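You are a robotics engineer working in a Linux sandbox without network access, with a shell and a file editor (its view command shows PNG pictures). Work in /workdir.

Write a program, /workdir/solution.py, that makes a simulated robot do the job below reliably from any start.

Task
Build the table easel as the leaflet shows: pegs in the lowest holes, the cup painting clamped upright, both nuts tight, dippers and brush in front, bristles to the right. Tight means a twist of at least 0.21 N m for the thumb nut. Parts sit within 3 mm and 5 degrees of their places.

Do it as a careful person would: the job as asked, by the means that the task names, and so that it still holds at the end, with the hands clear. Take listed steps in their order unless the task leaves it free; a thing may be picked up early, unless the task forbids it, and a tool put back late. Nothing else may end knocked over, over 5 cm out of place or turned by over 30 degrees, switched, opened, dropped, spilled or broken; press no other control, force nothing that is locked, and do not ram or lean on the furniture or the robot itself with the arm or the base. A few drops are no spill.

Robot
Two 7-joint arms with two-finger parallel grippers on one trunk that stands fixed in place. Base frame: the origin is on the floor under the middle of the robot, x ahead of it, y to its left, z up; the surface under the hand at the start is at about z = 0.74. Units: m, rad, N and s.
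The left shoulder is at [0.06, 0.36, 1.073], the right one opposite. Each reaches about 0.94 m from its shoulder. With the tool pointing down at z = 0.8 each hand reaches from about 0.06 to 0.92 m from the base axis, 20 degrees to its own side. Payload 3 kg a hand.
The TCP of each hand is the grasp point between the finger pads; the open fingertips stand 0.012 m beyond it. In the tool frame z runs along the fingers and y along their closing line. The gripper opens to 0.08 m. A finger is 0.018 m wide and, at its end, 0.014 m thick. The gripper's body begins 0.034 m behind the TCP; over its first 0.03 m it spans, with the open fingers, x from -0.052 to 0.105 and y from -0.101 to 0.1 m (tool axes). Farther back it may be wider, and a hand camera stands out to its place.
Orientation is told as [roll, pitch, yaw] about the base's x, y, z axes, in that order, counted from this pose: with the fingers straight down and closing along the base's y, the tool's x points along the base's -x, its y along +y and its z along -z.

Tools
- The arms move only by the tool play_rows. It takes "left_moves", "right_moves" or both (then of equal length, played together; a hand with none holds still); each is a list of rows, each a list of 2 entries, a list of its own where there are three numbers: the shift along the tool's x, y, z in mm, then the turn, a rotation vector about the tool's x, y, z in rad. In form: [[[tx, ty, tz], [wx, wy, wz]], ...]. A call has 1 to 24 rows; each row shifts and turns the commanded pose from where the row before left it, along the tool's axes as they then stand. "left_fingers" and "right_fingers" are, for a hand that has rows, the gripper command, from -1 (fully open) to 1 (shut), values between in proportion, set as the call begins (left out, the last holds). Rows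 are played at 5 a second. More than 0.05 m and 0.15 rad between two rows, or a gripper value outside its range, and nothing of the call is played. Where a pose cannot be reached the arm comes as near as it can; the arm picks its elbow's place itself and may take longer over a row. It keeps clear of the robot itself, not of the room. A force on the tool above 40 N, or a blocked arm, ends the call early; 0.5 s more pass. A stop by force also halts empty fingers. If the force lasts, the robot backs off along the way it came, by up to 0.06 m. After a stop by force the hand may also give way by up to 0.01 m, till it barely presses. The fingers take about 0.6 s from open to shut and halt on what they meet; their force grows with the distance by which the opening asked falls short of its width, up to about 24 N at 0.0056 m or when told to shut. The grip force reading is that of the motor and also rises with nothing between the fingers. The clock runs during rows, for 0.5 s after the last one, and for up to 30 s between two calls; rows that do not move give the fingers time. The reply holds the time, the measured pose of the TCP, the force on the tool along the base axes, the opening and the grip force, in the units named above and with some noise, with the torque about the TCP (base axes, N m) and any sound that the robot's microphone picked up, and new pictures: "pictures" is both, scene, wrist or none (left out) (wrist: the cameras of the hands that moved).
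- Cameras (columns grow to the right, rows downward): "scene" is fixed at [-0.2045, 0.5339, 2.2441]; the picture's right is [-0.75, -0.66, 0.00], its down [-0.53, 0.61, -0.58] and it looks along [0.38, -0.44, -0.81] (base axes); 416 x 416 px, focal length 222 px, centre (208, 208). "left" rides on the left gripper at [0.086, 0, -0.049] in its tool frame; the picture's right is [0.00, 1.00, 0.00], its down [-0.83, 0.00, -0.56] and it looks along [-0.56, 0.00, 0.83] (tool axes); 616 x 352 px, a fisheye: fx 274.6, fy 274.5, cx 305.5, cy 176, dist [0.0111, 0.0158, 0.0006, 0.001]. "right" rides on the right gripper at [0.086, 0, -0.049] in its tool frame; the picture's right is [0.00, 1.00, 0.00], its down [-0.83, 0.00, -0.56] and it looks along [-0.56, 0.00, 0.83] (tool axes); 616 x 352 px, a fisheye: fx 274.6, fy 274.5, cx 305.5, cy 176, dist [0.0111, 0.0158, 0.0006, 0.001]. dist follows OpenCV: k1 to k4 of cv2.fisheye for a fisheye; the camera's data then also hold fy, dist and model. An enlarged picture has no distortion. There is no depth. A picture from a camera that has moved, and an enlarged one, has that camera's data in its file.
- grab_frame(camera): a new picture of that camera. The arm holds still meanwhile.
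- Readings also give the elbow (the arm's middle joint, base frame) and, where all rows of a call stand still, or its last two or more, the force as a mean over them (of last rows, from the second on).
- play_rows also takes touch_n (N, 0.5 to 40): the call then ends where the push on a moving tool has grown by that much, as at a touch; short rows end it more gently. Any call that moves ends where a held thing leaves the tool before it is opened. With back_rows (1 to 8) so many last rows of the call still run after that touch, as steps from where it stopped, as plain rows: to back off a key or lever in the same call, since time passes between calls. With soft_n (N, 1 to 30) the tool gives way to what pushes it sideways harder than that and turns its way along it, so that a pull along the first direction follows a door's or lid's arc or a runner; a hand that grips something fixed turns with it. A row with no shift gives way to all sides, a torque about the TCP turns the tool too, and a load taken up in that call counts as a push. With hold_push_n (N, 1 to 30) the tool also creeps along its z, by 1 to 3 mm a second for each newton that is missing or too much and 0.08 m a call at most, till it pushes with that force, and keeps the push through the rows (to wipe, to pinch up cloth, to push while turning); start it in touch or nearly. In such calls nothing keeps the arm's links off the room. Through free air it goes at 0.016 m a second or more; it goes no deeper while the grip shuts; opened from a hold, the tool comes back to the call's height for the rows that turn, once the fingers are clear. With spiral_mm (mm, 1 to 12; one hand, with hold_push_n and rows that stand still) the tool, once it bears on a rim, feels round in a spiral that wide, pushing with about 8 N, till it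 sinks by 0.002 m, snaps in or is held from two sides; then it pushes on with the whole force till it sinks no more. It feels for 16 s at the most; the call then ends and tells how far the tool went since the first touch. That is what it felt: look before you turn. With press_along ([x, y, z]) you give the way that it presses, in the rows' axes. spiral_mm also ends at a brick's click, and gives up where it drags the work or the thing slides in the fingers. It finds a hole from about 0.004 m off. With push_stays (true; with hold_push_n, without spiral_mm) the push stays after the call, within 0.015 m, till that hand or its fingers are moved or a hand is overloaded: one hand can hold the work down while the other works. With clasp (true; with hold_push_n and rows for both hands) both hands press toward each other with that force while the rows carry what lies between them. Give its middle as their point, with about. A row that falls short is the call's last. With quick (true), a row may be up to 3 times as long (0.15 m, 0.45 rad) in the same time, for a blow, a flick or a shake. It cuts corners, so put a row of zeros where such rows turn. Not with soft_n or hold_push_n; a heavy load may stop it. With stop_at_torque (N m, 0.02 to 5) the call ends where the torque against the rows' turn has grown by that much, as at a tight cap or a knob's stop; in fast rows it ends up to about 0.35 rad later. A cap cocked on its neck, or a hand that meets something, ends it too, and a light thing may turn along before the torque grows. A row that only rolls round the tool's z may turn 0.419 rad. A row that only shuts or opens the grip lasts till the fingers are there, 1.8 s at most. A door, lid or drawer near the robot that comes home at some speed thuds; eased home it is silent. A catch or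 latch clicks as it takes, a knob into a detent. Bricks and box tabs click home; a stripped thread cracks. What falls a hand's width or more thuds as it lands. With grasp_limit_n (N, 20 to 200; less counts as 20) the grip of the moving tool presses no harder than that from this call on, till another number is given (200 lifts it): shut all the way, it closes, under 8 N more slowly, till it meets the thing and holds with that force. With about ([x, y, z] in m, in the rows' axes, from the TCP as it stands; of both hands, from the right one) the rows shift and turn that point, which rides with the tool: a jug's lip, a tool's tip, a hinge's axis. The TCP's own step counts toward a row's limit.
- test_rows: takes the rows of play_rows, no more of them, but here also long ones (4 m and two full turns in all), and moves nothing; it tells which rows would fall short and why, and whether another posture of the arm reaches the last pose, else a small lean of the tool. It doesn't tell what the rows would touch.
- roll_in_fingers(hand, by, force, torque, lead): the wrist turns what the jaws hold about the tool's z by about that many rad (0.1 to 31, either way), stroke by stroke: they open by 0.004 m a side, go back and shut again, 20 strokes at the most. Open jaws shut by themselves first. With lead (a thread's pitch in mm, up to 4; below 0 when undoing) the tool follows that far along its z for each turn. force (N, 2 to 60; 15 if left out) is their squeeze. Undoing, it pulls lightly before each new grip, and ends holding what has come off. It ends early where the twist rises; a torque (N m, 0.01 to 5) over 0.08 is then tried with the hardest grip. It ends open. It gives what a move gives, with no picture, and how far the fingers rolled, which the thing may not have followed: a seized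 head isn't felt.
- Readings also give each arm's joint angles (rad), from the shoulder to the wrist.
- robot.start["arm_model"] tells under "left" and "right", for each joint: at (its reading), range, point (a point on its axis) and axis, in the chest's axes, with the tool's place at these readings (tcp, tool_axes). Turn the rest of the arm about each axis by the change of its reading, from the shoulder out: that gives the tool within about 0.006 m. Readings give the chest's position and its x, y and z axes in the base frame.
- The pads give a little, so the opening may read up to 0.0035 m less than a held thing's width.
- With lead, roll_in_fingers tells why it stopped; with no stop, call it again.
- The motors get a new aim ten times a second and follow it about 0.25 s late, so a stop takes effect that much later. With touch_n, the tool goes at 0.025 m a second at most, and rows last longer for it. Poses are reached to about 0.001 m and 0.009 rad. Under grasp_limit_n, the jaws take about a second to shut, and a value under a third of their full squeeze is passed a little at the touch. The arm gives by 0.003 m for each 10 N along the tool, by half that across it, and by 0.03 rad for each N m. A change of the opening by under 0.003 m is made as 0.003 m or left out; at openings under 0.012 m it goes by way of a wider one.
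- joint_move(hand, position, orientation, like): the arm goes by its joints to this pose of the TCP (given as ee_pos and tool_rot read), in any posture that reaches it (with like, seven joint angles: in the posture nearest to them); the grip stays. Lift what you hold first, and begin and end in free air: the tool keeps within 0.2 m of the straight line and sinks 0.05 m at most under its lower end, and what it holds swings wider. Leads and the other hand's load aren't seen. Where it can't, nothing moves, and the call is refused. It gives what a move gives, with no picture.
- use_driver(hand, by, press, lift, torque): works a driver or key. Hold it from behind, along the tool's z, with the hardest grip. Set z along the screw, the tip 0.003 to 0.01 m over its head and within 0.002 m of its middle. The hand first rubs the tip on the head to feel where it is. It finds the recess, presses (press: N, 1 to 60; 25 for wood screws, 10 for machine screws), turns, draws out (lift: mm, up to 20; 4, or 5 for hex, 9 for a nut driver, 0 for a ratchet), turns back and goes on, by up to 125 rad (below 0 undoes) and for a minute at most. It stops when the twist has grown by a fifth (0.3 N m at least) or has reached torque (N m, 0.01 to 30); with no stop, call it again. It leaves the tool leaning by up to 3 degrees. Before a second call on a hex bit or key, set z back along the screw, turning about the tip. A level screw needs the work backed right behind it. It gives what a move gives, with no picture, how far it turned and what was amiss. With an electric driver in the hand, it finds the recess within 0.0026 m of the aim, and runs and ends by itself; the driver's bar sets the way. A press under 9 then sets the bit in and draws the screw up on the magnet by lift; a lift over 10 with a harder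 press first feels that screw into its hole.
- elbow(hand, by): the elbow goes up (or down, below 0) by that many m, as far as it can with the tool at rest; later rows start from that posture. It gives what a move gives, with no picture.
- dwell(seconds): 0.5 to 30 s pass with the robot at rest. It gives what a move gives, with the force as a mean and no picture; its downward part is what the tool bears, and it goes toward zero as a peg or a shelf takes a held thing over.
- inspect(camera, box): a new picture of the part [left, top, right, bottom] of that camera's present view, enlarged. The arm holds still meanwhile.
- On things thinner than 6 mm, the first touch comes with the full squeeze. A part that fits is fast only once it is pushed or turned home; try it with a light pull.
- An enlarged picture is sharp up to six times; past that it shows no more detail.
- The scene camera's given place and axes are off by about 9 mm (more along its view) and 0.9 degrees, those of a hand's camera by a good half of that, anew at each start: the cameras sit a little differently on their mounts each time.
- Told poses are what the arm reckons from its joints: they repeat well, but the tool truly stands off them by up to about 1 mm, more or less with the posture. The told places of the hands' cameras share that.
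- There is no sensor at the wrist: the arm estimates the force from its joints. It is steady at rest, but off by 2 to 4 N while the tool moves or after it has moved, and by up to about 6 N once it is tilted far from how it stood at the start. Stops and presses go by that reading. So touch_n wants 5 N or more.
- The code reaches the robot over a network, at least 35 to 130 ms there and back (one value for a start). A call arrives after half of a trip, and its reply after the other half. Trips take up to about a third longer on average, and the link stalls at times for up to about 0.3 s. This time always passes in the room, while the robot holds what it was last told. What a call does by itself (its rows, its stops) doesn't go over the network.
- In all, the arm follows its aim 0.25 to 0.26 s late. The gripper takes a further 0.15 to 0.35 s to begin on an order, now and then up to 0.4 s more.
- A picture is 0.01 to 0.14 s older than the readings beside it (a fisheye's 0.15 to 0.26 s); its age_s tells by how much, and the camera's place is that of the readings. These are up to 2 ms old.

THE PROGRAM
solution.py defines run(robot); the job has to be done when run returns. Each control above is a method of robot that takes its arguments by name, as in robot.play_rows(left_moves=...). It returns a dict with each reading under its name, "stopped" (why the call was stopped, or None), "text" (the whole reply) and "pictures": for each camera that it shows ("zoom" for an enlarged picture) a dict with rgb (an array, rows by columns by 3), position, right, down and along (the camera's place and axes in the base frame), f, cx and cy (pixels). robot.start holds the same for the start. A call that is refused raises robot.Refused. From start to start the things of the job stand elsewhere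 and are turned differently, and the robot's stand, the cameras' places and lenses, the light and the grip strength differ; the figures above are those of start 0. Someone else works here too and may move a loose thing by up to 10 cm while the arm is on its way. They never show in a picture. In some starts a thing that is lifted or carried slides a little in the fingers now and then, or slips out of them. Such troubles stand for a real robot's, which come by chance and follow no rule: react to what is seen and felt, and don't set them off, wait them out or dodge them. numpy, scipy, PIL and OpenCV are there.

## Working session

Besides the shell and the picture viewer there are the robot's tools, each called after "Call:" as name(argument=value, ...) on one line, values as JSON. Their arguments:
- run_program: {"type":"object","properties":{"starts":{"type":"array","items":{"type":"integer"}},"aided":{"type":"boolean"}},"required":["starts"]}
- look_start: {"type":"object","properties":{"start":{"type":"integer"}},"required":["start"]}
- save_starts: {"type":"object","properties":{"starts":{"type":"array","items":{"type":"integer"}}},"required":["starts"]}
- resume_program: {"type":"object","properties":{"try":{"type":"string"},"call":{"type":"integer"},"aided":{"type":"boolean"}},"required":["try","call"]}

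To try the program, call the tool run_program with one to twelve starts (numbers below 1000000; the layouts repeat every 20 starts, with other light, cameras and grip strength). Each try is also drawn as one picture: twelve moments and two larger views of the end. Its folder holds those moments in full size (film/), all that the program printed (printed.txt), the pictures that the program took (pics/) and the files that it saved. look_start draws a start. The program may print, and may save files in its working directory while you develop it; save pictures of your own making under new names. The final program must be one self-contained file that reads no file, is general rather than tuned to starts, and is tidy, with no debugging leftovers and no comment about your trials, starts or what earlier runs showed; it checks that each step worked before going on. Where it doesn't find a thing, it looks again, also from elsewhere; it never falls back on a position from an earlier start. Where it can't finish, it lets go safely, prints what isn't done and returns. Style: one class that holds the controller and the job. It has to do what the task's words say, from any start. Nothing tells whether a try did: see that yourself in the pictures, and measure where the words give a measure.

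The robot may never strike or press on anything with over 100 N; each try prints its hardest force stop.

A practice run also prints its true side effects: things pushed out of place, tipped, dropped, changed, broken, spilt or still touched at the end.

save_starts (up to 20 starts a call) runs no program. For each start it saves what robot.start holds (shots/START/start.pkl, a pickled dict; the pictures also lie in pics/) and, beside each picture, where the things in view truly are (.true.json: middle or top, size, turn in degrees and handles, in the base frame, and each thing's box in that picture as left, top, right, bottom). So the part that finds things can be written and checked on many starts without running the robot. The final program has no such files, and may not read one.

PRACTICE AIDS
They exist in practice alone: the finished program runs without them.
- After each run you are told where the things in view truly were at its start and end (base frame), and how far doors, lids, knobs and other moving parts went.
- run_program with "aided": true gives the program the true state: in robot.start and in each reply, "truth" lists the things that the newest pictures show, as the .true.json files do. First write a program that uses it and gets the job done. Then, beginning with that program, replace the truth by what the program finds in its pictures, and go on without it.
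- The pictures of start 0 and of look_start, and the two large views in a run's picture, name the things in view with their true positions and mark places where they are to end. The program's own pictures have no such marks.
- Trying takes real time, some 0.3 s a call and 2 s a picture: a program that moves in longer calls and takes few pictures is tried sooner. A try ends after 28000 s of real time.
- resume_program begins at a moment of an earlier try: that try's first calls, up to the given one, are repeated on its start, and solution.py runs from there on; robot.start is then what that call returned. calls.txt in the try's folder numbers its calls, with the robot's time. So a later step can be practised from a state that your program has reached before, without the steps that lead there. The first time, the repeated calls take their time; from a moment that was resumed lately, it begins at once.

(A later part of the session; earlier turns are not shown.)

```bash
cd /workdir; ls; wc -l src/*.py; cat dev/build.sh; cat src/50_builder.py
```

```text
dev
pics
runs
shots
solution.py
src
start0
  172 src/10_geometry.py
   83 src/20_parts.py
  134 src/30_vision.py
   47 src/31_search.py
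  134 src/35_arm.py
  131 src/37_kinds.py
  528 src/50_builder.py
  189 src/60_plan.py
  191 src/62_handle.py
  129 src/64_steps.py
 1738 total
#!/bin/bash
# build.sh            -> clean final file;  build.sh X.py -> with dev tail and X.py
cd /workdir
python3 - "$@" <<'P'
import glob,sys
parts={f:open(f).read() for f in sorted(glob.glob('src/*.py'))}
more=''.join(v for f,v in parts.items() if f.startswith('src/6'))
s=''.join(v for f,v in parts.items() if not f.startswith('src/6')).replace('#MORE#\n',more)
import re
s=re.sub(r'\n+(# -{60,} )',r'\n\n\n\1',s)
if len(sys.argv)>1: s+=open('dev/tail.py').read()+open('dev/'+sys.argv[1]).read()
open('solution.py','w').write(s); compile(s,'solution.py','exec')
P


# ---------------------------------------------------------------- the job

TABLE_HEIGHT, MAT_HEIGHT, FOOT_HEIGHT = 740.0, 752.0, 770.0
HOVER = 55.0
NUT_TORQUES = (0.28, 0.23)
TRIES = 8
PECKS = [(0, 0), (1.3, 0), (-1.3, 0), (0, 1.3), (0, -1.3)]
CAMERA_DOUBT, MODEL_DOUBT = spread(0.8, 0.2), spread(0.1, 0.05)
STILL = [[0, 0, 0], [0, 0, 0]]


class EaselBuilder:
    """Finds the kit with the hand cameras and builds the easel in the leaflet's order.
    Whatever goes wrong in a step is raised as RuntimeError, and the step is tried afresh."""

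    def __init__(self, robot):
        self.robot = robot
        self.readings = dict(robot.start)
        self.arms = {hand: self.describe_arm(hand) for hand in HANDS}
        self.parts = {item.name: Record(**vars(item), pose=None, base=None, stage='loose', lost=False, plan=None,
                                        taken_from=None, doubted=False, rolled=0.0) for item in LEAFLET}
        self.tray = None
        self.last_eye, self.shunned, self.missed = None, [], []

    def describe_arm(self, hand):
        model, picture = self.readings['arm_model'][hand], self.readings['pictures'][hand]
        sense = -np.sign(np.dot(model['axis'][6], model['tool_axes'][2]))
        points = 1000 * np.add(model['point'], self.readings['chest position'])
        shoulder = points[1]
        return Record(points=points, axes=unit(np.array(model['axis'])), joints=np.array(model['at']), sense=sense,
                      first=self.told(hand), shoulder=shoulder, middle=sense * np.degrees(np.mean(model['range'][6])),
                      lens=inverse(self.told(hand)) @ self.told_camera(picture), picture=picture,
                      park=frame(shoulder * (1, 1.12, 1) + (350, 0, 50)) @ DOWN,
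                      aim=self.told(hand), lens_error=np.eye(4), tilt=np.eye(3), held=None)

    # ------------------------------------------------------------ readings and plain moves

    def call(self, control, **arguments):
        try:
            reply = getattr(self.robot, control)(**arguments)
        except self.robot.Refused as refusal:
            raise RuntimeError(f'{control} was refused: {refusal}') from refusal
        self.readings.update(reply)
        for hand, arm in self.arms.items():
            if arm.held:
                self.check_grip(hand)
        return reply

    def told(self, hand):
        turn = Rotation.from_euler('xyz', self.readings[f'{hand}_tool_rot']).as_matrix()
        return frame(1000 * np.array(self.readings[f'{hand}_ee_pos']), turn) @ DOWN

    @staticmethod
    def told_camera(picture):
        axes = Rotation.from_matrix(np.c_[picture['right'], picture['down'], picture['along']])
        return frame(1000 * np.array(picture['position']), axes.as_matrix())

    def tool(self, hand):
        told = self.told(hand)
        return frame(told[:3, 3], self.arms[hand].tilt @ told[:3, :3])

    def opening(self, hand):
        return 1000 * self.readings[f'{hand}_width']

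    def force(self, hand):
        return np.array(self.readings[f'{hand}_contact_force'])

    def play(self, hand, legs, **options):
        """Moves through legs of (pose, longest step); tells why it was stopped, or None."""
        arm = self.arms[hand]
        legs = [(frame(pose[:3, 3], arm.tilt.T @ pose[:3, :3]), stride) for pose, stride in legs]
        rows = rows_through(arm.aim, legs)
        for first in range(0, len(rows), 24):
            stopped = self.call('play_rows', **{f'{hand}_moves': rows[first:first + 24]}, **options)['stopped']
            if stopped:
                arm.aim = self.told(hand)
                return stopped
        arm.aim = legs[-1][0]
        return None

    def move(self, hand, poses, stride=45.0, **options):
        """A move on which nothing should be met."""
        self.arrive(hand, poses[-1], self.play(hand, [(pose, stride) for pose in (*poses, poses[-1])], **options))

    def slide(self, hand, legs, **options):
        """Like play, but by legs of (shift from where the tool truly stands, longest step)."""
        arm = self.arms[hand]
        start = frame(arm.aim[:3, 3], arm.tilt @ arm.aim[:3, :3])
        return self.play(hand, [(moved(start, by), stride) for by, stride in legs], **options)

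    def arrive(self, hand, goal, stopped):
        """Raises if a move did not end at its goal. A load that is stopped a second time is left on what it met."""
        arm, short = self.arms[hand], np.linalg.norm((self.tool(hand) - goal)[:3, 3])
        if stopped or short > 1.5:
            arm.aim = self.told(hand)
        if stopped and arm.held:
            plan = self.parts[arm.held].plan
            plan.stops += 1
            if plan.stops > 1:
                self.abandon(arm.held)
        if stopped or short > 6:
            raise RuntimeError(f'the {hand} hand did not get there ({stopped or "it fell short"})')

    @staticmethod
    def fingers(hand, opening):
        return {f'{hand}_fingers': float(np.clip(1 - 2 * opening / OPEN, -1, 1))}

    def set_fingers(self, hand, opening):
        self.call('play_rows', **{f'{hand}_moves': [STILL]}, **self.fingers(hand, opening))

    # ------------------------------------------------------------ where things are

    def base_pose(self, base):
        return np.eye(4) if base is None else self.tool(base) if base in HANDS else self.place(base)

    def place(self, name):
        return self.base_pose(self.parts[name].base) @ self.parts[name].pose

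    def set_place(self, name, pose, base):
        """base: the hand or the part that it moves with, or None."""
        self.parts[name].base, self.parts[name].pose = base, inverse(self.base_pose(base)) @ pose

    def bodies(self, without=()):
        """Pose and blocks of the tray and of every part whose place is known."""
        known = [(self.place(name), part.kind.model.blocks) for name, part in self.parts.items()
                 if part.pose is not None and name not in without]
        return known + ([] if self.tray is None else [(self.tray, TRAY.blocks)])

    def hand_bodies(self, hand):
        tool = self.tool(hand)
        return [(tool, HAND_BLOCKS), (tool, finger_blocks(self.opening(hand))), (tool @ CAMERA_MOUNT, 1.3 * CAMERA_BLOCKS)]

    def obstacles(self, without=()):
        room = (shift(900, -300, MAT_HEIGHT) if self.tray is None else self.tray, ROOM_BLOCKS)
        return np.vstack([solids(*body)[0] for body in [room, *self.bodies(without)]])

    def arm_room(self, hand, tool=None, margin=20):
        """The room that an arm takes with its tool at a pose; if none is given, once it has made way."""
        arm = self.arms[hand]
        tools = (tool if tool is not None else self.tool(hand) if arm.held else arm.park)[None]
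        return np.vstack([arm_solids(arm, tools, margin)[0], solids(tools, finger_blocks(self.opening(hand)), margin / 2)[0]])

    def surroundings(self, hand, names):
        """What a hand has to keep clear of while it works on these parts."""
        return np.vstack([self.obstacles(names), self.arm_room(OTHER[hand])])

    # ------------------------------------------------------------ finding a way

    def free_room(self, hand, tools, fixed):
        """The least gap of the arm, its fingers and its load at each of the tool poses."""
        arm = self.arms[hand]
        moving = [arm_solids(arm, tools), solids(tools, finger_blocks(self.opening(hand) if arm.held else OPEN))]
        if arm.held:
            part = self.parts[arm.held]
            moving.append(solids(tools @ part.pose, part.kind.model.blocks))
        return clearance(np.hstack(moving), fixed)

    def ways(self, hand, goal):
        """Poses to pass, and chains of their numbers from the tool (0) to the goal (1), the shortest first.
        A chain's first and last legs are straight, the others go by the joints."""
        arm, poses, chains = self.arms[hand], [self.tool(hand), goal], [(0, 0, 1, 1)]
        for height in range(820, 1400, 50):
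            first = len(poses)
            poses += [moved(pose, max(height - pose[2, 3], 0) * Z + pull * unit((arm.shoulder - pose[:3, 3]) * (1, 1, 0)))
                      for pose in (poses[0], goal) for pull in (0, 70, 160)]
            poses.append(moved(arm.park, (height - arm.park[2, 3]) * Z))
            for up, down in itertools.product((0, first, first + 1, first + 2), (1, first + 3, first + 4, first + 5)):
                chains += [(0, up, down, 1), (0, up, first + 6, down, 1)]
        poses = np.array(poses)
        return poses, sorted(set(chains), key=lambda chain: 25 * len(set(chain)) + np.linalg.norm(
            np.diff(poses[list(chain), :3, 3], axis=0), axis=1).sum())

    def route(self, hand, goal):
        """The poses and joint angles of the shortest free chain to the goal, or None."""
        arm, other = self.arms[hand], OTHER[hand]
        fixed = np.vstack([self.obstacles([arm.held]), self.arm_room(other, self.tool(other))])
        poses, chains = self.ways(hand, goal)
        joints, room = joints_for(arm, poses), self.free_room(hand, poses, fixed)
        most_strain = max(1.05, strain(arm, poses[:2]).max() + 0.05)
        usable = (strain(arm, poses) < most_strain) & ((room > 10) | (np.arange(len(poses)) < 2))

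        @functools.cache
        def spare(start, end, straight):
            """The least room on a leg; near the ends of the way it need be no more than there."""
            if straight:
                tools = glide(poses[start], poses[end], 12)
            else:
                tools = forward(arm, glide(joints[start], joints[end], 0.03))[0]
                if tools[:, 2, 3].min() < min(poses[[start, end], 2, 3]) - 30:
                    return 0.0
            if strain(arm, tools).max() > most_strain:
                return 0.0
            from_ends = np.linalg.norm(tools[:, None, :3, 3] - poses[:2, :3, 3], axis=2)
            gaps = self.free_room(hand, tools, fixed)
            return np.where(gaps < (room[:2] - 1 + from_ends / 8).min(1), gaps, np.maximum(gaps, 25)).min()

        for wanted, chain in itertools.product((25, 10), chains):
            if usable[list(chain)].all() and all(spare(*leg, k in (0, len(chain) - 2)) >= wanted
                                                 for k, leg in enumerate(zip(chain, chain[1:])) if leg[0] != leg[1]):
                return poses[list(chain)], joints[list(chain)]
        return None

    def follow(self, hand, poses, joints):
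        arm = self.arms[hand]
        if not np.allclose(poses[0], poses[1]):
            self.move(hand, [poses[1]], 30)
        for pose, angles in zip(poses[2:-1], joints[2:-1]):
            turn = Rotation.from_matrix(arm.tilt.T @ (pose @ DOWN)[:3, :3]).as_euler('xyz')
            reply = self.call('joint_move', hand=hand, position=list(pose[:3, 3] / 1000), orientation=list(turn),
                              like=list(angles))
            arm.aim = self.told(hand)
            self.arrive(hand, pose, reply['stopped'])
        if not np.allclose(poses[-2], poses[-1]):
            self.move(hand, [poses[-1]], 30)

    def travel(self, hand, goal):
        """Goes to a pose through free air; the other hand makes way if it has to."""
        other = OTHER[hand]
        near = self.free_room(hand, goal[None], self.arm_room(other, self.tool(other)))[0] < 10
        way = None if near and not self.arms[other].held else self.route(hand, goal)
        if way is None and not self.arms[other].held and not self.parked(other):
            aside = self.route(other, self.arms[other].park)
            if aside:
                self.follow(other, *aside)
            way = self.route(hand, goal)
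        if way is None:
            raise RuntimeError(f'no free way for the {hand} hand')
        self.follow(hand, *way)
        if not self.arms[hand].held and self.opening(hand) < OPEN - 4:
            self.set_fingers(hand, OPEN)

    def parked(self, hand):
        return np.linalg.norm((self.tool(hand) - self.arms[hand].park)[:3, 3]) < 20

    # ------------------------------------------------------------ looking

    def view_of(self, hand, picture):
        arm, tool = self.arms[hand], self.tool(hand)
        mount = inverse(self.told(hand)) @ self.told_camera(picture)
        image = cv2.GaussianBlur(np.sqrt(np.asarray(picture['rgb'], np.float32) / 255), (0, 0), 0.7)
        return Record(by=hand, image=image, camera=tool @ mount @ arm.lens_error, f=picture['f'], dist=picture.get('dist'),
                      centre=np.array([picture['cx'], picture['cy']]) - 0.5, grain=0.015,
                      hand=(tool, finger_blocks(self.opening(hand)) + [[-2], [2]]),
                      other=self.hand_bodies(OTHER[hand]))

    def snap(self, hand, points=None):
        """A picture; given points, one that is enlarged round them."""
        if points is not None:
            whole = self.view_of(hand, self.arms[hand].picture)
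            lens = self.tool(hand) @ self.arms[hand].lens @ self.arms[hand].lens_error
            pixels, size = project(whole, carry(inverse(lens), points)), np.array(whole.image.shape[1::-1])
            low, high = np.clip([pixels.min(0), pixels.max(0)], 0, size)
            half = np.minimum(np.maximum((high - low) / 2 + 8, 50), size / 2)
            if half.max() < 220:
                middle = np.clip((low + high) / 2, half, size - half)
                reply = self.call('inspect', camera=hand, box=[int(edge) for edge in (*(middle - half), *(middle + half))])
                return coarser(self.view_of(hand, reply['pictures']['zoom']), points.mean(0))
        return self.view_of(hand, self.call('grab_frame', camera=hand)['pictures'][hand])

    def sees(self, hand, points):
        arm = self.arms[hand]
        whole = self.view_of(hand, arm.picture)
        return in_picture(whole, project(whole, carry(inverse(self.tool(hand) @ arm.lens), points))).all()

    def viewpoints(self, hand, points, distances, elevations, without=(), room=20):
        """Reachable, free tool poses whose camera is aimed at the points, and the share of them that each sees."""
        arm, middle = self.arms[hand], points.mean(0)
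        tools = np.array([frame(middle) @ spin(Z, yaw) @ spin(Y, elevation) @ frame(turn=np.c_[Y, Z, X])
< truncated lines 303-312 >
...locked = np.any([hidden(carry(inverse(pose), targets), carry(inverse(pose), eyes), blocks)
                          for pose, blocks in screens], 0)
        return tools, 1 - blocked.reshape(len(tools), len(points)).mean(1)

    def look(self, points, distances, elevations, without=(), margin=0.0, doubt=9 * np.eye(3), unlike=()):
        """Takes a free hand to where its camera sees the points well, and so that least of the doubt about them is left."""
        middle, choices = points.mean(0), []
        for hand in (hand for hand in HANDS if not self.arms[hand].held):
            arm = self.arms[hand]
            tools, seen = self.viewpoints(hand, points, distances, elevations, without)
            eyes = (tools @ arm.lens)[:, :3, 3]
            cost = (10 * (1 - seen) + 4 * np.log(np.trace(left_after(doubt, eyes, middle), axis1=1, axis2=2))
                    + strain(arm, tools) + np.abs(twist(arm, tools) - twist(arm, self.tool(hand)[None])) / 120
                    + np.linalg.norm((tools - self.tool(hand))[:, :3, 3], axis=1) / 400)
            for eye in [view.camera[:3, 3] for view in unlike] + self.shunned:
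                cost += 8 * (unit(middle - eyes) @ unit(middle - eye) > 0.95)
            choices += zip(cost, itertools.repeat(hand), tools)
        for _, hand, tool in sorted(choices, key=lambda choice: choice[0])[:16:3]:
            with contextlib.suppress(RuntimeError):
                self.travel(hand, tool)
                self.last_eye = (tool @ self.arms[hand].lens)[:3, 3]
                return self.snap(hand, around(points, margin))
        raise RuntimeError('there is no place to look from')

    def extent(self, name, margin=0.0):
        return carry(self.place(name), corners(self.parts[name].kind.model.bounds + [[-margin], [margin]]))

    def observe(self, names, doubt, view):
        """Corrects the places of parts from a view, which is allowed a small error of its own.
        doubt: their joint covariance. Gives the parts that were seen and the doubt that is left."""
        places, seen = [self.place(name) for name in names], set()
        information = np.linalg.inv(block_diag(doubt, CAMERA_DOUBT))
        evidence = np.zeros(len(information))
        for i, (name, place) in enumerate(zip(names, places)):
            own = slice(6 * i, 6 * i + 6)
            found = fit(self.parts[name].kind.model, place, [view], doubt[own, own] + spread(1.2, 0.4),
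                        view.other + self.bodies([name]))
            if found.share < 0.53:
                continue
            seen.add(name)
            camera = inverse(place) @ view.camera
            size = np.linalg.norm(found.points.std(0))
            depth = np.r_[(0.003 + 0.25 / size) * (camera[:3, 3] - found.points.mean(0)), 0, 0, 0]
            blur = np.linalg.inv(9 * np.eye(6) + found.information @ (np.outer(depth, depth) + MODEL_DOUBT))
            link = np.zeros((6, len(information)))
            link[:, own], link[:, -6:] = np.eye(6), adjoint(camera)
            information += link.T @ blur @ found.information @ link
            evidence += link.T @ blur @ found.evidence
        doubt = np.linalg.inv(information)
        for name, place, change in zip(names, places, (doubt @ evidence).reshape(-1, 6)):
            self.set_place(name, place @ nudge(change), self.parts[name].base)
        return seen, doubt[:-6, :-6]

    def detect(self, model, rests, yaws, view, centre, reach, doubt, cover=()):
        """The best fit of a model anywhere within reach of centre."""
        guesses = [guess for rest in rests for guess in search(model, rest, yaws, view, centre, reach)]
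        return sorted((fit(model, guess, [view], doubt, cover) for guess in guesses), key=lambda found: -found.score)

    # ------------------------------------------------------------ getting to know the place

    def calibrate(self, hand):
        """Finds how the camera sits on the hand, and the hand's tilt, from views of the foot."""
        arm, foot, sights = self.arms[hand], self.parts['foot'], []
        if foot.lost:
            self.seek('foot')
        foot.lost = True
        tools, _ = self.viewpoints(hand, self.extent('foot'), (290,), (35, 50, 65, 80), ['foot'], room=40)
        chosen = [int(np.argmin(np.linalg.norm(tools - self.tool(hand), axis=(1, 2))))]
        while len(chosen) < 6:
            apart = np.linalg.norm(tools[:, None, :3, :3] - tools[chosen, :3, :3], axis=(2, 3))
            chosen.append(int(np.argmax(apart.min(1))))
        tools = tools[chosen]
        order = np.argsort(twist(arm, tools) * np.sign(arm.middle))
        for tool in tools[order[::-1]]:
            self.travel(hand, tool)
            view = self.snap(hand, self.extent('foot', 15))
            found = fit(FOOT, self.place('foot'), [view], spread(10, 1.5), view.other)
            if found.share > 0.62:
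                sights.append((self.told(hand), inverse(view.camera) @ found.pose))
        if len(sights) < 5:
            raise RuntimeError(f'the {hand} camera did not see the foot often enough')
        rough = levelled(self.place('foot'), MAT_HEIGHT)
        usual = np.r_[sizes(6, 0.8), sizes((30, 30, 1.5), (0.05, 0.05, 5)), np.full(3, 0.007)]

        def misfit(errors):
            tilt = Rotation.from_rotvec(errors[12:]).as_matrix()
            return np.hstack([as_six(inverse(rough @ nudge(errors[6:12])) @ frame(told[:3, 3], tilt @ told[:3, :3])
                                     @ arm.lens @ nudge(errors[:6]) @ sight) / sizes(0.3, 0.08)
                              for told, sight in sights] + [errors / usual])

        solution = least_squares(misfit, np.zeros(15), x_scale=usual, loss='soft_l1', f_scale=2)
        if np.abs(solution.fun[:-15]).max() > 8:
            raise RuntimeError(f'the views of the {hand} camera disagree')
        arm.lens_error, arm.tilt = nudge(solution.x[:6]), Rotation.from_rotvec(solution.x[12:]).as_matrix()
        self.set_place('foot', rough @ nudge(solution.x[6:12]), None)
        foot.lost = False

    def find_tray(self, view):
        best = self.detect(TRAY, [shift(z=MAT_HEIGHT)], range(-15, 16), view, np.array([870.0, -280, 0]),
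                           (130, 220), spread(8, 1.5))[0]
        if best.share > 0.55:
            self.set_tray(best.pose)
        return best.share > 0.55

    def set_tray(self, pose):
        self.tray = levelled(pose, MAT_HEIGHT)
        for name, part in self.parts.items():
            if part.holder is not None:
                self.set_place(name, self.tray @ part.holder, None)

    def taken(self, name, place, view):
        """Whether another part is known to be where the view seems to show this one; the foot may lie right behind it."""
        eye, middle = view.camera[:3, 3], carry(place, [self.parts[name].kind.model.bounds.mean(0)])
        others = self.bodies([other for other, part in self.parts.items() if name in (other, part.base)])[:-1]
        return any(hidden(carry(inverse(pose), middle + (0 if blocks is FOOT.blocks else 15) * unit(middle - eye)),
                          carry(inverse(pose), eye), blocks)[0] for pose, blocks in others)

    def settled(self, name, place):
        """A part lies level unless it is tipped over the edge of the mat or has fallen against something."""
        sort, on_tray = self.parts[name].kind, inverse(self.tray) @ place
        rest, over_mat = rest_of(sort, place), TRAY.blocks[0] + [[0, 0, -300], [0, 0, 300]]
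        on_mat = within(carry(on_tray, around(sort.model.bounds.mean(0)[None], 6)), over_mat).all()
        level = levelled(place @ inverse(rest), MAT_HEIGHT if on_mat else TABLE_HEIGHT) @ rest
        tipped = not on_mat and within(carry(on_tray, sort.model.edges[:, 0]), over_mat).any()
        heights = MAT_HEIGHT + carry(place - level, corners(sort.model.bounds))[:, 2]
        if self.parts[name].plan and heights.max() > MAT_HEIGHT + 3.5:
            return moved(level, (FOOT_HEIGHT - MAT_HEIGHT) * Z) if np.abs(heights - FOOT_HEIGHT).max() < 3.5 else place
        return place if tipped else level

    def likeliest(self, name, view, centre, reach):
        """The best fit in a view of a part that lies on the mat, on the table or across the mat's edge.
        One that has been in the hand may also lie on its side or on another part."""
        sort, fallen, finds = self.parts[name].kind, bool(self.parts[name].plan), [Record(score=0.0)]
        tipped = [shift(z=MAT_HEIGHT - 2) @ spin(Y, tip) for tip in (-20, -10, 10, 20)]
        levels = [[shift(z=MAT_HEIGHT)], [shift(z=TABLE_HEIGHT), *tipped]] + fallen * [[shift(z=FOOT_HEIGHT)]]
        for grounds, rest in itertools.product(levels, sort.rests if fallen else sort.rests[:1]):
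            likes = likes_of(sort, rest)
            if likes < 3:
                yaws, doubt = range(0, 360 // likes, 3), spread((5, 5, 3), (8, 3, 2), inverse(rest))
            else:
                yaws, doubt, grounds = [0], spread((2, 2, 1.5), 1), grounds[:1]
            more = self.detect(sort.model, [ground @ rest for ground in grounds], yaws, view, centre, reach, doubt, view.other)
            if likes == 1:
                more += [fit(sort.model, found.pose @ inverse(rest) @ spin(Z, 180) @ rest, [view], doubt, view.other)
                         for found in more[:2]]
            finds += [found for found in more if not self.taken(name, found.pose, view)]
            if any(found.score > 0.7 for found in finds):
                break
        return max(finds, key=lambda found: found.score)

    def find_loose(self, name, view, centre, reach):
        """Searches a view for a part; a doubtful find gets a closer look."""
        part, found = self.parts[name], self.likeliest(name, view, centre, reach)
        if 0.42 < found.score < 0.66:
            points = carry(found.pose, corners(part.kind.model.bounds))
            view = self.look(points, (240, 320), (50, 65), [name], 30)
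            found = self.likeliest(name, view, points.mean(0), 30)
        if found.score > 0.55:
            self.set_place(name, self.settled(name, found.pose), None)
        return found.score > 0.55

    def confirm(self, name):
        """A part that has been in the hand may lie anyhow, and the one view that found it tells little about its depth.
        Looks at it from more sides, and tells whether it is seen from there."""
        if not self.parts[name].plan:
            return True
        model, place, views, seen = self.parts[name].kind.model, self.place(name), [], 0
        ray = np.r_[unit(carry(inverse(place), self.last_eye) - model.bounds.mean(0)), 0, 0, 0]
        doubt, points = spread(1.5, 3, frame(model.bounds.mean(0))) + 8 ** 2 * np.outer(ray, ray), self.extent(name)
        for _ in range(3):
            views.append(self.look(points, (240, 320), (30, 45, 60), [name], 30, self.gap_doubt([name], doubt, points), views))
            names, doubt = self.observe([name], doubt, views[-1])
            seen += len(names)
        self.set_place(name, self.settled(name, self.place(name)), None)
        return seen > 1

    def scan(self, name, start):
        """Searches the table for a part, patch by patch, beginning round a point."""
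        patches = [carry(self.tray, (x, y, 0)) for x in (-270, -90) for y in range(-120, 800, 210)]
        start = np.r_[start[:2], MAT_HEIGHT]
        radius, views = 120 + np.abs(self.parts[name].kind.model.bounds[:, :2]).max(), []
        for centre in [start, start, *sorted(patches, key=lambda patch: np.linalg.norm(patch - start))]:
            area = centre + corners(box(-radius, radius, -radius, radius, 0, 0))
            with contextlib.suppress(RuntimeError):
                views.append(self.look(area, (380,), (65, 75), self.parts, unlike=views[-1:]))
                if self.find_loose(name, views[-1], centre, 130) and self.confirm(name):
                    return
        raise RuntimeError(f'the {name} was not found')

    def find_at(self, name, guess, doubt):
        """Looks whether a part is about where it is guessed to be."""
        model = self.parts[name].kind.model
        view = self.look(carry(guess, corners(model.bounds)), (260, 340), (30, 45, 60), [name], 35)
        found = fit(model, guess, [view], doubt, view.other + self.bodies([name]))
        if found.score > 0.58:
            self.set_place(name, found.pose, None)
        return found.score > 0.58 and self.confirm(name)

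    def seek(self, name):
        """Finds a part again: at its seat or in its holder if it was last known near them, or else on the table."""
        part, last = self.parts[name], self.place(name)
        holder = None if part.holder is None else self.tray @ part.holder

        def there(place, doubt):
            return np.linalg.norm((last - place)[:2, 3]) < 40 and self.find_at(name, place, doubt)

        seated = part.on and part.plan and there(self.seat(part), spread(5, 3))
        if not (seated or holder is not None and there(holder, spread((4, 9, 3), 4))
                or name == 'foot' and there(last, spread((12, 12, 1), (0.3, 0.3, 5)))):
            self.scan(name, last[:3, 3])
        if seated:
            self.set_place(name, self.place(name), 'foot')
        if name != 'foot':
            part.stage = 'set' if seated and self.offset(name) < 3 + np.linalg.norm(part.short[:3, 3]) else 'loose'
        part.lost = False

    def find_all(self, names, view, reach):
        for name in names:
            centre = carry(self.tray, (*self.parts[name].loose, 0))
            if not self.find_loose(name, view, centre, reach):
                self.scan(name, centre)

    def find_mat_and_foot(self):
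        for aside in ((0, 0, 0), (-80, 0, 30), (0, -100, 30), (0, 100, 30)):
            self.move('right', [moved(self.arms['right'].first, aside)])
            if self.find_tray(self.snap('right')):
                return self.find_all(['foot'], self.snap('left'), (200, 260))
        raise RuntimeError('the mat was not found')

    def find_the_rest(self):
        small = self.look(carry(self.tray, corners(box(-285, 35, -130, 150, 0, 0))), (380,), (55, 65), self.parts)
        if not self.find_tray(small):
            raise RuntimeError('the mat was not found again')
        view = self.snap(small.by, carry(self.tray, corners(box(-230, -110, -130, 150, 0, 30))))
        self.find_all(('right nut', 'left nut', 'right dipper', 'left dipper'), view, 110)
        view = self.look(carry(self.tray, corners(box(-360, -40, 430, 800, 0, 0))), (380,), (65, 75), self.parts)
        self.find_all(('ledge', 'clamp', 'rail'), view, 160)
        self.set_tray(fit(TRAY, self.tray, [small, view], spread((2, 2, 0.5), (0.05, 0.05, 0.5))).pose)

    def survey(self):
        self.persist(self.find_mat_and_foot)
        for hand in ('right', 'left'):
            self.persist(self.calibrate, hand)
        self.persist(self.find_the_rest)
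#MORE#


def run(robot):
    EaselBuilder(robot).run()
```

```bash
cd /workdir; cat src/10_geometry.py src/20_parts.py src/37_kinds.py
```

```text
import contextlib
import functools
import itertools
from types import SimpleNamespace as Record

import cv2
import numpy as np
from scipy.linalg import block_diag, eigh
from scipy.ndimage import maximum_filter1d
from scipy.optimize import least_squares
from scipy.spatial.transform import Rotation

X, Y, Z = np.eye(3)


# ---------------------------------------------------------------- poses (4 x 4, mm)

def frame(position=(0, 0, 0), turn=(0, 0, 0)):
    """A pose from a position and a rotation vector or matrix."""
    pose = np.eye(4)
    pose[:3, :3] = turn if np.ndim(turn) == 2 else Rotation.from_rotvec(turn).as_matrix()
    pose[:3, 3] = position
    return pose


def shift(x=0.0, y=0.0, z=0.0):
    return frame((x, y, z))


def spin(axis, degrees):
    return frame(turn=axis * np.radians(degrees))


def nudge(six):
    return frame(six[:3], six[3:])


def as_six(pose):
    return np.r_[pose[:3, 3], Rotation.from_matrix(pose[:3, :3]).as_rotvec()]


def inverse(pose):
    return frame(-pose[:3, :3].T @ pose[:3, 3], pose[:3, :3].T)


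def adjoint(pose):
    """Turns a small motion in the pose's axes into the same motion in its parent's."""
    turn = pose[:3, :3]
    return np.block([[turn, np.cross(pose[:3, 3], turn.T).T], [np.zeros((3, 3)), turn]])


def carry(pose, points):
    return np.asarray(points, float) @ pose[:3, :3].T + pose[:3, 3]


def moved(pose, by):
    """The pose shifted along the base axes."""
    return frame(by) @ pose


def unit(vectors):
    return vectors / (np.linalg.norm(vectors, axis=-1, keepdims=True) + 1e-12)


def heading(pose):
    """Yaw in degrees, read from the pose's y axis."""
    return np.degrees(np.arctan2(-pose[0, 1], pose[1, 1]))


def levelled(pose, height):
    return shift(*pose[:2, 3], height) @ spin(Z, heading(pose))


def wrapped(degrees):
    return (degrees + 180) % 360 - 180


def sizes(mm, degrees):
    return np.r_[np.broadcast_to(mm, 3), np.radians(np.broadcast_to(degrees, 3))]


def spread(mm, degrees, axes=np.eye(4)):
    """The covariance of a pose that errs by so much along and about the given axes (its own if left out)."""
    root = adjoint(axes) * sizes(mm, degrees)
    return root @ root.T


# ---------------------------------------------------------------- shapes

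def box(x0, x1, y0, y1, z0, z1):
    return np.sort(np.array([[x0, y0, z0], [x1, y1, z1]], float), axis=0)


def corners(block):
    return np.array(list(itertools.product(*block.T)))


def around(points, margin):
    return (points[:, None] + margin * np.vstack([np.eye(3), -np.eye(3)])).reshape(-1, 3)


def within(points, blocks):
    blocks = np.reshape(blocks, (-1, 2, 3))
    return ((points[:, None] > blocks[:, 0]) & (points[:, None] < blocks[:, 1])).all(2).any(1)


def hidden(points, eye, blocks):
    """Which points have one of the blocks between them and the eye."""
    ray = eye - points
    ray = np.where(np.abs(ray) < 1e-9, 1e-9, ray)[:, None]
    a, b = (blocks[:, 0] + 0.1 - points[:, None]) / ray, (blocks[:, 1] - 0.1 - points[:, None]) / ray
    enter, leave = np.minimum(a, b).max(2), np.maximum(a, b).min(2)
    return ((leave > np.maximum(enter, 0)) & (enter < 1)).any(1)


def line(start, end, step, normals=((0, 0, 0), (0, 0, 0))):
    """Edge samples: rows of point, tangent and the normals of the two faces that meet there."""
    start, end = np.array(start, float), np.array(end, float)
    count = max(2, int(np.linalg.norm(end - start) / step))
    points = np.linspace(start, end, count + 2)[1:-1]
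    return np.stack(np.broadcast_arrays(points, unit(end - start), *np.array(normals, float)), 1)


def ring(centre, radius, face, wall=False, count=40):
    """Samples of a circle that is seen from the side `face`; with `wall` also from outside."""
    face = np.array(face, float)
    turn = np.linspace(0, 2 * np.pi, count, endpoint=False)[:, None]
    out = np.cos(turn) * np.roll(face, 1) + np.sin(turn) * np.roll(face, 2)
    return np.stack(np.broadcast_arrays(centre + radius * out, np.cross(face, out), face,
                                        out if wall else face), 1)


def block_edges(blocks, cuts=(), step=2.5):
    """Samples of the creases of a body made of blocks with blocks cut out of it."""
    samples = []
    for block, axis, i, j in itertools.product([*blocks, *cuts], range(3), (0, 1), (0, 1)):
        ends = block.copy()
        ends[:, (axis + 1) % 3], ends[:, (axis + 2) % 3] = block[i, (axis + 1) % 3], block[j, (axis + 2) % 3]
        samples.append(line(*ends, step))
    samples = np.vstack(samples)
    filled = 0
    for a, b in itertools.product((-0.05, 0.05), repeat=2):
        probe = samples[:, 0] + a * np.roll(samples[:, 1], 1, 1) + b * np.roll(samples[:, 1], 2, 1)
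        filled = filled + (within(probe, blocks) & ~within(probe, cuts))
    return samples[filled % 2 == 1]


def shape(blocks, edges, rods=(), opaque=None):
    """blocks: room taken; edges: samples; rods: (start, end, radius), seen by their outlines;
    opaque: the blocks that hide the shape's own edges."""
    blocks = np.reshape(blocks, (-1, 2, 3))
    bounds = np.array([blocks[:, 0].min(0), blocks[:, 1].max(0)])
    return Record(blocks=blocks, edges=np.vstack(edges), rods=list(rods), bounds=bounds,
                  opaque=blocks if opaque is None else np.reshape(opaque, (-1, 2, 3)))


def seen_edges(model, eye):
    """Points and tangents of the model's edges that can be seen from the eye (model axes)."""
    edges = model.edges
    facing = np.einsum('nij,nj->ni', edges[:, 2:], unit(eye - edges[:, 0]))
    flat = (edges[:, 2] == edges[:, 3]).all(1)
    edges = [edges[(facing.max(1) > np.where(flat, 0.2, 0.05)) | ~edges[:, 2].any(1)]]
    for start, end, radius in model.rods:
        along = unit(np.subtract(end, start))
        towards = eye - start - along * ((eye - start) @ along)
        near = min(radius / np.linalg.norm(towards), 1)
        for side in (-1, 1):
            out = radius * (unit(towards) * near + side * np.cross(along, unit(towards)) * np.sqrt(1 - near ** 2))
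            edges.append(line(start + out, end + out, max(0.7, np.linalg.norm(np.subtract(end, start)) / 40)))
    edges = np.vstack(edges)
    edges = edges[~hidden(edges[:, 0], eye, model.opaque)]
    return edges[:, 0], edges[:, 1]
# ---------------------------------------------------------------- the kit
# Part axes are the easel's: x to the back, y to the left, z up, origin under the middle.

def post(radius, z0, z1):
    return box(-radius, radius, -radius, radius, z0, z1)


def make_foot():
    blocks = [box(-80, 80, 80, 120, 0, 30), box(-80, 80, -80, -120, 0, 30), box(-80, 50, -80, 80, 0, 18),
              box(-79, -55, 68, 76, 18, 39), box(-79, -55, -49, -41, 18, 39)]
    cuts = [box(26.75, 43.25, side * 87.75, side * 112.25, 4, 30) for side in (1, -1)]
    cuts += [box(-72.3, -61.7, y - 4, y + 4, 34, 39) for y in (72, -45)]
    return shape(blocks, [block_edges(blocks, cuts)] + [ring((-30, y, 18), 18.9, Z) for y in (40, -40)])


def make_upright():
    shaft, core = box(-7.8, 7.8, -11.8, 11.8, 4.2, 210.8), box(-6.2, 6.2, -10.2, 10.2, 0, 215)
    ends = block_edges([core], step=1.5)
    holes = [ring((8 * side, 0, z), 3.9, side * X) for side in (1, -1) for z in (45, 70, 95)]
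    return shape([box(-8, 8, -12, 12, 0, 215), post(3, 215, 243)], [block_edges([shaft]), ends[ends[:, 1, 2] == 0], *holes],
                 rods=[(216 * Z, 241 * Z, 2.9)], opaque=[shaft, core])


def make_bar(width, height, holes_at, groove):
    body = box(-width / 2, width / 2, -122, 122, 0, height)
    holes = [box(holes_at - 8.55, holes_at + 8.55, side * 87.45, side * 112.55, 0, height) for side in (1, -1)]
    return shape([body], [block_edges([body], holes + [groove])])


def make_rail():
    body = box(-12, 12, -118, 118, 0, 12)
    holes = [ring((0, y, 6 + 6 * side), 3.5, side * Z, count=24) for y in (100, -100) for side in (1, -1)]
    return shape([body], [block_edges([body]), *holes])


def make_painting():
    body = box(-2, 2, -90, 90, 0, 130)
    return shape([body], [block_edges([body])])


def make_peg():
    return shape([box(-18, 0, -7, 7, -7, 7), box(0, 20, -3.5, 3.5, -3.5, 3.5)],
                 [ring((-18, 0, 0), 6, -X), ring((0, 0, 0), 7, X, True), ring((20, 0, 0), 2.4, X, True, 16)],
                 rods=[(-17 * X, -0.5 * X, 7), (0.5 * X, 18.5 * X, 3.5)],
                 opaque=[box(-18, 0, -5, 5, -5, 5), box(-17, -1, -6.6, 6.6, -2, 2), box(-17, -1, -2, 2, -6.6, 6.6)])


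def make_washer():
    return shape([post(11, 0, 3)], [ring(3 * Z, 11, Z, True, 60), ring(0 * Z, 11, -Z, True, 60),
                                    ring(3 * Z, 3.6, Z, count=20)], opaque=[])


def make_nut():
    return shape([post(14, 6, 16), post(8, 0, 6)],
                 [ring(16 * Z, 13, Z, True, 60), ring(6 * Z, 13.8, -Z, True, 60), ring(16 * Z, 3.15, Z, count=20)],
                 rods=[(7 * Z, 15 * Z, 13.8)], opaque=[])


def make_dipper():
    return shape([post(18, 0, 30)], [ring(30 * Z, 18, Z, True, 60), ring(30 * Z, 16.5, Z, count=60),
                                     ring(0 * Z, 18, -Z, True, 60)], rods=[(Z, 29 * Z, 18)], opaque=[])


def make_brush():
    ends = [line((-5, -110, 0), (5, -110, 0), 1), line((-4, -52, 4), (4, -52, 4), 1),
            line((-5, -94, 2), (5, -94, 2), 1), line((-2, 110, 0), (2, 110, 0), 1)]
    return shape([box(-5.5, 5.5, -110, 110, -4.5, 4.5)], ends, opaque=[],
                 rods=[(-50 * Y, 20 * Y, 4.5), (20 * Y, 90 * Y, 4.5)])


def make_tray():
    """The mat and the holders on it; the origin lies on the mat under the painting."""
    mat = box(-285, 35, -130, 730, -12, 0)
    holders = [box(-14, 14, -35, 35, 0, 21.5), box(-30, 10, 530, 690, 0, 28),
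               *(box(-85, -63, y - 12, y + 12, 0, 24) for y in (40, 100)),
               *(box(-265, -235, y - 4, y + 4, 0, 17) for y in (100, -30))]
    return shape([mat, *holders], [block_edges([mat], step=8), block_edges(holders)])


FOOT, UPRIGHT, PEG, PAINTING, RAIL = make_foot(), make_upright(), make_peg(), make_painting(), make_rail()
LEDGE = make_bar(54, 22, 11, box(-10.5, -1.5, -92.5, 92.5, 4, 22))
CLAMP = make_bar(49, 18, 8.5, box(-20, 0, -122, 122, 0, 6))
WASHER, NUT, DIPPER, BRUSH, TRAY = make_washer(), make_nut(), make_dipper(), make_brush(), make_tray()


# ---------------------------------------------------------------- how each part is handled

def grips(points, width, yaws, pitches, depth=0.0, gaps=(6,), cost=0.0, rolls=(0,), sink=0.0):
    """Tool poses in a part's axes; of each list the first is liked best. depth: how far beyond the TCP the point lies;
    gaps: the play of each open finger; sink: how much deeper to go so that the fingertips surely touch the ground."""
    return [Record(pose=shift(*point) @ spin(Z, yaw) @ spin(X, roll) @ spin(Y, -pitch) @ DOWN @ shift(z=-depth),
                   width=width, opening=width + 2 * gap, depth=depth, sink=sink,
                   cost=cost + abs(pitch - pitches[0]) / 10 + abs(roll - rolls[0]) / 10 + gaps[0] - gap
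                   + np.linalg.norm(np.subtract(point, points[0])) / 20)
            for point, yaw, pitch, roll, gap in itertools.product(points, yaws, pitches, rolls, gaps)]


def bar_grips(width, heights):
    return [grip for height in heights for grip in
            grips([(0, y, height) for y in (0, 15, -15, 28, -28)], width, (90, -90), (0, 10, -10, 20, -20),
                  gaps=(6, 3), cost=height - heights[0])]


def turns(axis, step):
    return [spin(axis, degrees) for degrees in range(0, 360, step)]


def pair(x, y, z):
    return [(x, y, z), (x, -y, z)]


def lying(model, turn):
    """The pose in which a part, so turned, lies on a level with its middle over the origin."""
    points = carry(turn, np.vstack([corners(block) for block in model.blocks]))
    return shift(*-(points.min(0) + points.max(0))[:2] / 2, -points[:, 2].min()) @ turn


def kind(model, holds, joints, alike=(np.eye(4),), rests=(np.eye(4),), draw=20 * Z, leans=(0,), **seating):
    """joints: the points where it meets what carries it; alike: turns that leave it the same;
    rests: the turns in which it can lie on a level, the usual one first; draw: its way out of its holder;
    leans: by how many degrees the fingers may be askew when they take it; seating: see target."""
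    return Record(model=model, grips=holds, joints=np.array(joints, float), alike=np.array(alike), draw=draw, leans=leans,
                  rests=[lying(model, turn) for turn in rests], seating=seating)


def rest_of(sort, place):
    return max(sort.rests, key=lambda rest: rest[2, :3] @ place[2, :3])


def likes_of(sort, rest):
    """In how many headings a part that lies so looks the same."""
    return np.isclose((rest @ sort.alike @ inverse(rest))[:, 2, 2], 1).sum()


# Grips that cost 15 suit a part that has fallen; those that cost 30 only serve to lay it down more handily.
ACROSS, ALONG = (90, -90, 70, -70, 110, -110), (110, 70, 150, 20, 198)

KINDS = {
    'foot': kind(FOOT, grips([(-30, 0, 21)], 47, (0, 180), (0, 10, -10, 20, -20), gaps=(7,))
                 + grips([(19.5, 40, 17), (19.5, -40, 17)], 63, (90, -90), (0, 10, -10, 20, -20), cost=3),
                 pair(35, 100, 31), press=12, slack=15),
    'upright': kind(UPRIGHT, grips([(0, 0, 200)], 24, (0,), (45, 40, 50, 35, 55), gaps=(8,))
                    + grips([(0, 0, 185)], 24, (0,), (50, 45, 55, 60), depth=11, gaps=(7, 3), cost=15)
                    + grips([(0, 0, 185)], 16, (90,), (50, 45, 55, 40, 60), depth=7, gaps=(7, 3), cost=15)
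                    + grips([(0, 0, z) for z in ALONG], 24, (0,), ACROSS, depth=7.5, gaps=(7, 3), cost=30)
                    + grips([(0, 0, z) for z in ALONG], 16, (90,), ACROSS, depth=7.5, gaps=(7, 3), cost=30),
                    pair(-8, 12, 0) + pair(8, 12, 0), turns(Z, 180), [spin(X, 90) @ spin(Z, 90), spin(X, 90)],
                    draw=36 * Z, press=26, slack=12),
    'peg': kind(PEG, grips([(-20, 0, 0), (-18, 0, 0)], 14, (0,), (23, 21, 25), depth=6)
                + grips([(-18, 0, 0), (-20, 0, 0)], 14, (0,), (23, 21, 25), depth=9.3, gaps=(6, 3), cost=15)
                + grips([(-9, 0, 0), (-15, 0, 0)], 14, (0, 180), (0, 20, -20), depth=9.3, gaps=(6, 3), cost=30)
                + grips([(1, 0, 0)], 38, (90, -90), (0, 20, -20), depth=9.3, gaps=(5, 3), cost=30),
                pair(18, 3, 0), turns(X, 5), draw=-23 * X, short=shift(5) @ spin(Y, -3) @ shift(-14.5), press=0),
    'ledge': kind(LEDGE, bar_grips(54, (16, 25.5)), pair(11, 100, 0), slack=6),
    'painting': kind(PAINTING, grips([(0, y, 111) for y in (0, 15, -15, 30, -30)], 4, (90, -90),
                                     (0, 10, -10, 20, -20), depth=2, gaps=(12,)),
                     pair(0, 88, 0), rests=[spin(Y, 90)], draw=32 * Z, leans=range(-20, 21, 4),
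                     short=spin(Y, -1), slack=6),
    'clamp': kind(CLAMP, bar_grips(49, (15, 25)), pair(8.5, 100, 0), slack=8),
    'rail': kind(RAIL, bar_grips(24, (14.5, 18)), pair(0, 100, 0), turns(Z, 180), slack=6),
    'washer': kind(WASHER, grips([(0, 0, 1.5)], 22, (0,), (10, 0, 20, 30), depth=8)
                   + grips([(0, 0, 1.5)], 22, (0,), (0,), depth=11.1, gaps=(6, 3), cost=15, sink=1.5)
                   + grips([(5, 0, 2.8)], 22, (0,), (15,), depth=12.2, gaps=(6, 3), cost=20, sink=1.5),
                   [(0, 0, 0)], turns(Z, 15), short=shift(z=6), press=0, slack=5),
    'nut': kind(NUT, grips([(0, 0, 11)], 28, (0,), (0,), depth=5)
                + grips([(0, 0, 11)], 28, (0,), (15, 25, 35, 45), depth=7, gaps=(6, 3), cost=2)
                + grips([(0, 0, 11)], 28, (0,), (-45, -25, *ACROSS), depth=7, gaps=(6, 3), cost=30)
                + grips([(0, 0, 9)], 28, (0,), (180, 160, -145, -140), depth=12, gaps=(6, 3), cost=30),
                [(0, 0, 0)], turns(Z, 15), [spin(X, tip) for tip in (0, 180, 45, 90)], short=shift(z=6)),
    'dipper': kind(DIPPER, grips([(0, 0, 25)], 36, (0,), (20, 15, 25, 30, 38, 45), depth=5, gaps=(5, 3))
                   + grips([(0, 0, 15)], 36, (0,), (*ACROSS, 180, -142, 128, -52), depth=9, gaps=(5, 3), cost=30)
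                   + grips([(0, 0, 15)], 30, (0, 180), (0,), depth=5, gaps=(5, 3), cost=30, rolls=(90, -90)),
                   pair(-13, 13, 0) + pair(13, 13, 0), turns(Z, 15), turns(X, 90)[:3], slack=5),
    'brush': kind(BRUSH, grips([(0, y, 0) for y in (-5, 10, -20)], 9, (90, -90), (0,), depth=7, gaps=(5,),
                               rolls=(0, 24, -24, 27, -27))
                  + grips([(0, y, 0) for y in (-5, 10, -20)], 9, (90, -90), (0,), depth=8.3, cost=15, sink=1),
                  [(0, 72, 0), (0, -45, 0), (0, -110, 0)]),
}


def target(on, seat, entry, short=np.eye(4), press=7.0, slack=3.0):
    """on: the parts that are to carry a thing; seat: its place on them; short: where it is let go, counted from there;
    entry: from that to where it first meets them; press: the force that seats it; slack: how far short it may stop."""
    return Record(on=on, seat=seat, entry=entry, short=short, press=press, slack=slack)


def step(name, on, seat, entry, holder=None, loose=None):
    """holder: the part's place in a holder of the tray; loose: roughly where on the tray to search for it."""
    sort = KINDS[name.split()[-1]]
    return Record(name=name, kind=sort, holder=holder, loose=loose, **vars(target(on, shift(*seat), entry, **sort.seating)))


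UPRIGHTS, NUTS = ('right upright', 'left upright'), ('right nut', 'left nut')
LEAFLET = [
    step('foot', (), (0, 0, 0), 10 * Z, loose=(-150, 280)),
    step('right upright', ('foot',), (35, -100, 4), 26 * Z, holder=shift(-10, 560, 4)),
    step('left upright', ('foot',), (35, 100, 4), 26 * Z, holder=shift(-10, 660, 4)),
    step('right peg', ('right upright',), (-8, 0, 45), -10.5 * X, holder=shift(-84, 100, 16) @ spin(Y, -3)),
    step('left peg', ('left upright',), (-8, 0, 45), -10.5 * X, holder=shift(-84, 40, 16) @ spin(Y, -3)),
    step('ledge', UPRIGHTS, (-11, 0, 52), 191 * Z, loose=(-220, 590)),
    step('painting', ('ledge',), (-6, 0, 4), 18 * Z, holder=shift(0, 0, 0)),
    step('clamp', UPRIGHTS, (-8.5, 0, 178), 65 * Z, loose=(-150, 590)),
    step('rail', UPRIGHTS, (0, 0, 215), 28 * Z, loose=(-100, 590)),
    step('right washer', ('right upright',), (0, 0, 227), 10 * Z, holder=shift(-85, -30, 10)),
    step('left washer', ('left upright',), (0, 0, 227), 10 * Z, holder=shift(-85, -90, 10)),
    step('right nut', ('right upright',), (0, 0, 230), 7 * Z, loose=(-170, 70)),
    step('left nut', ('left upright',), (0, 0, 230), 7 * Z, loose=(-170, 70)),
    step('right dipper', ('foot',), (-30, -40, 6), 12 * Z, loose=(-170, -60)),
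    step('left dipper', ('foot',), (-30, 40, 6), 12 * Z, loose=(-170, -60)),
    step('brush', ('foot',), (-67, 0, 38), 5 * Z, holder=shift(-250, 10, 16.5)),
]
GROUNDS = [box(-278, 28, -123, 723, 0, 0), box(-290, 48, -255, -145, -12, -12), box(-290, 48, 745, 855, -12, -12)]
ROOM_BLOCKS = np.array([box(-420, 600, -700, 1300, -60, -11), box(60, 600, 100, 1000, -11, 130),
                        box(100, 600, 350, 1000, 0, 330), box(-1000, 600, 900, 1000, -60, 900)])
```

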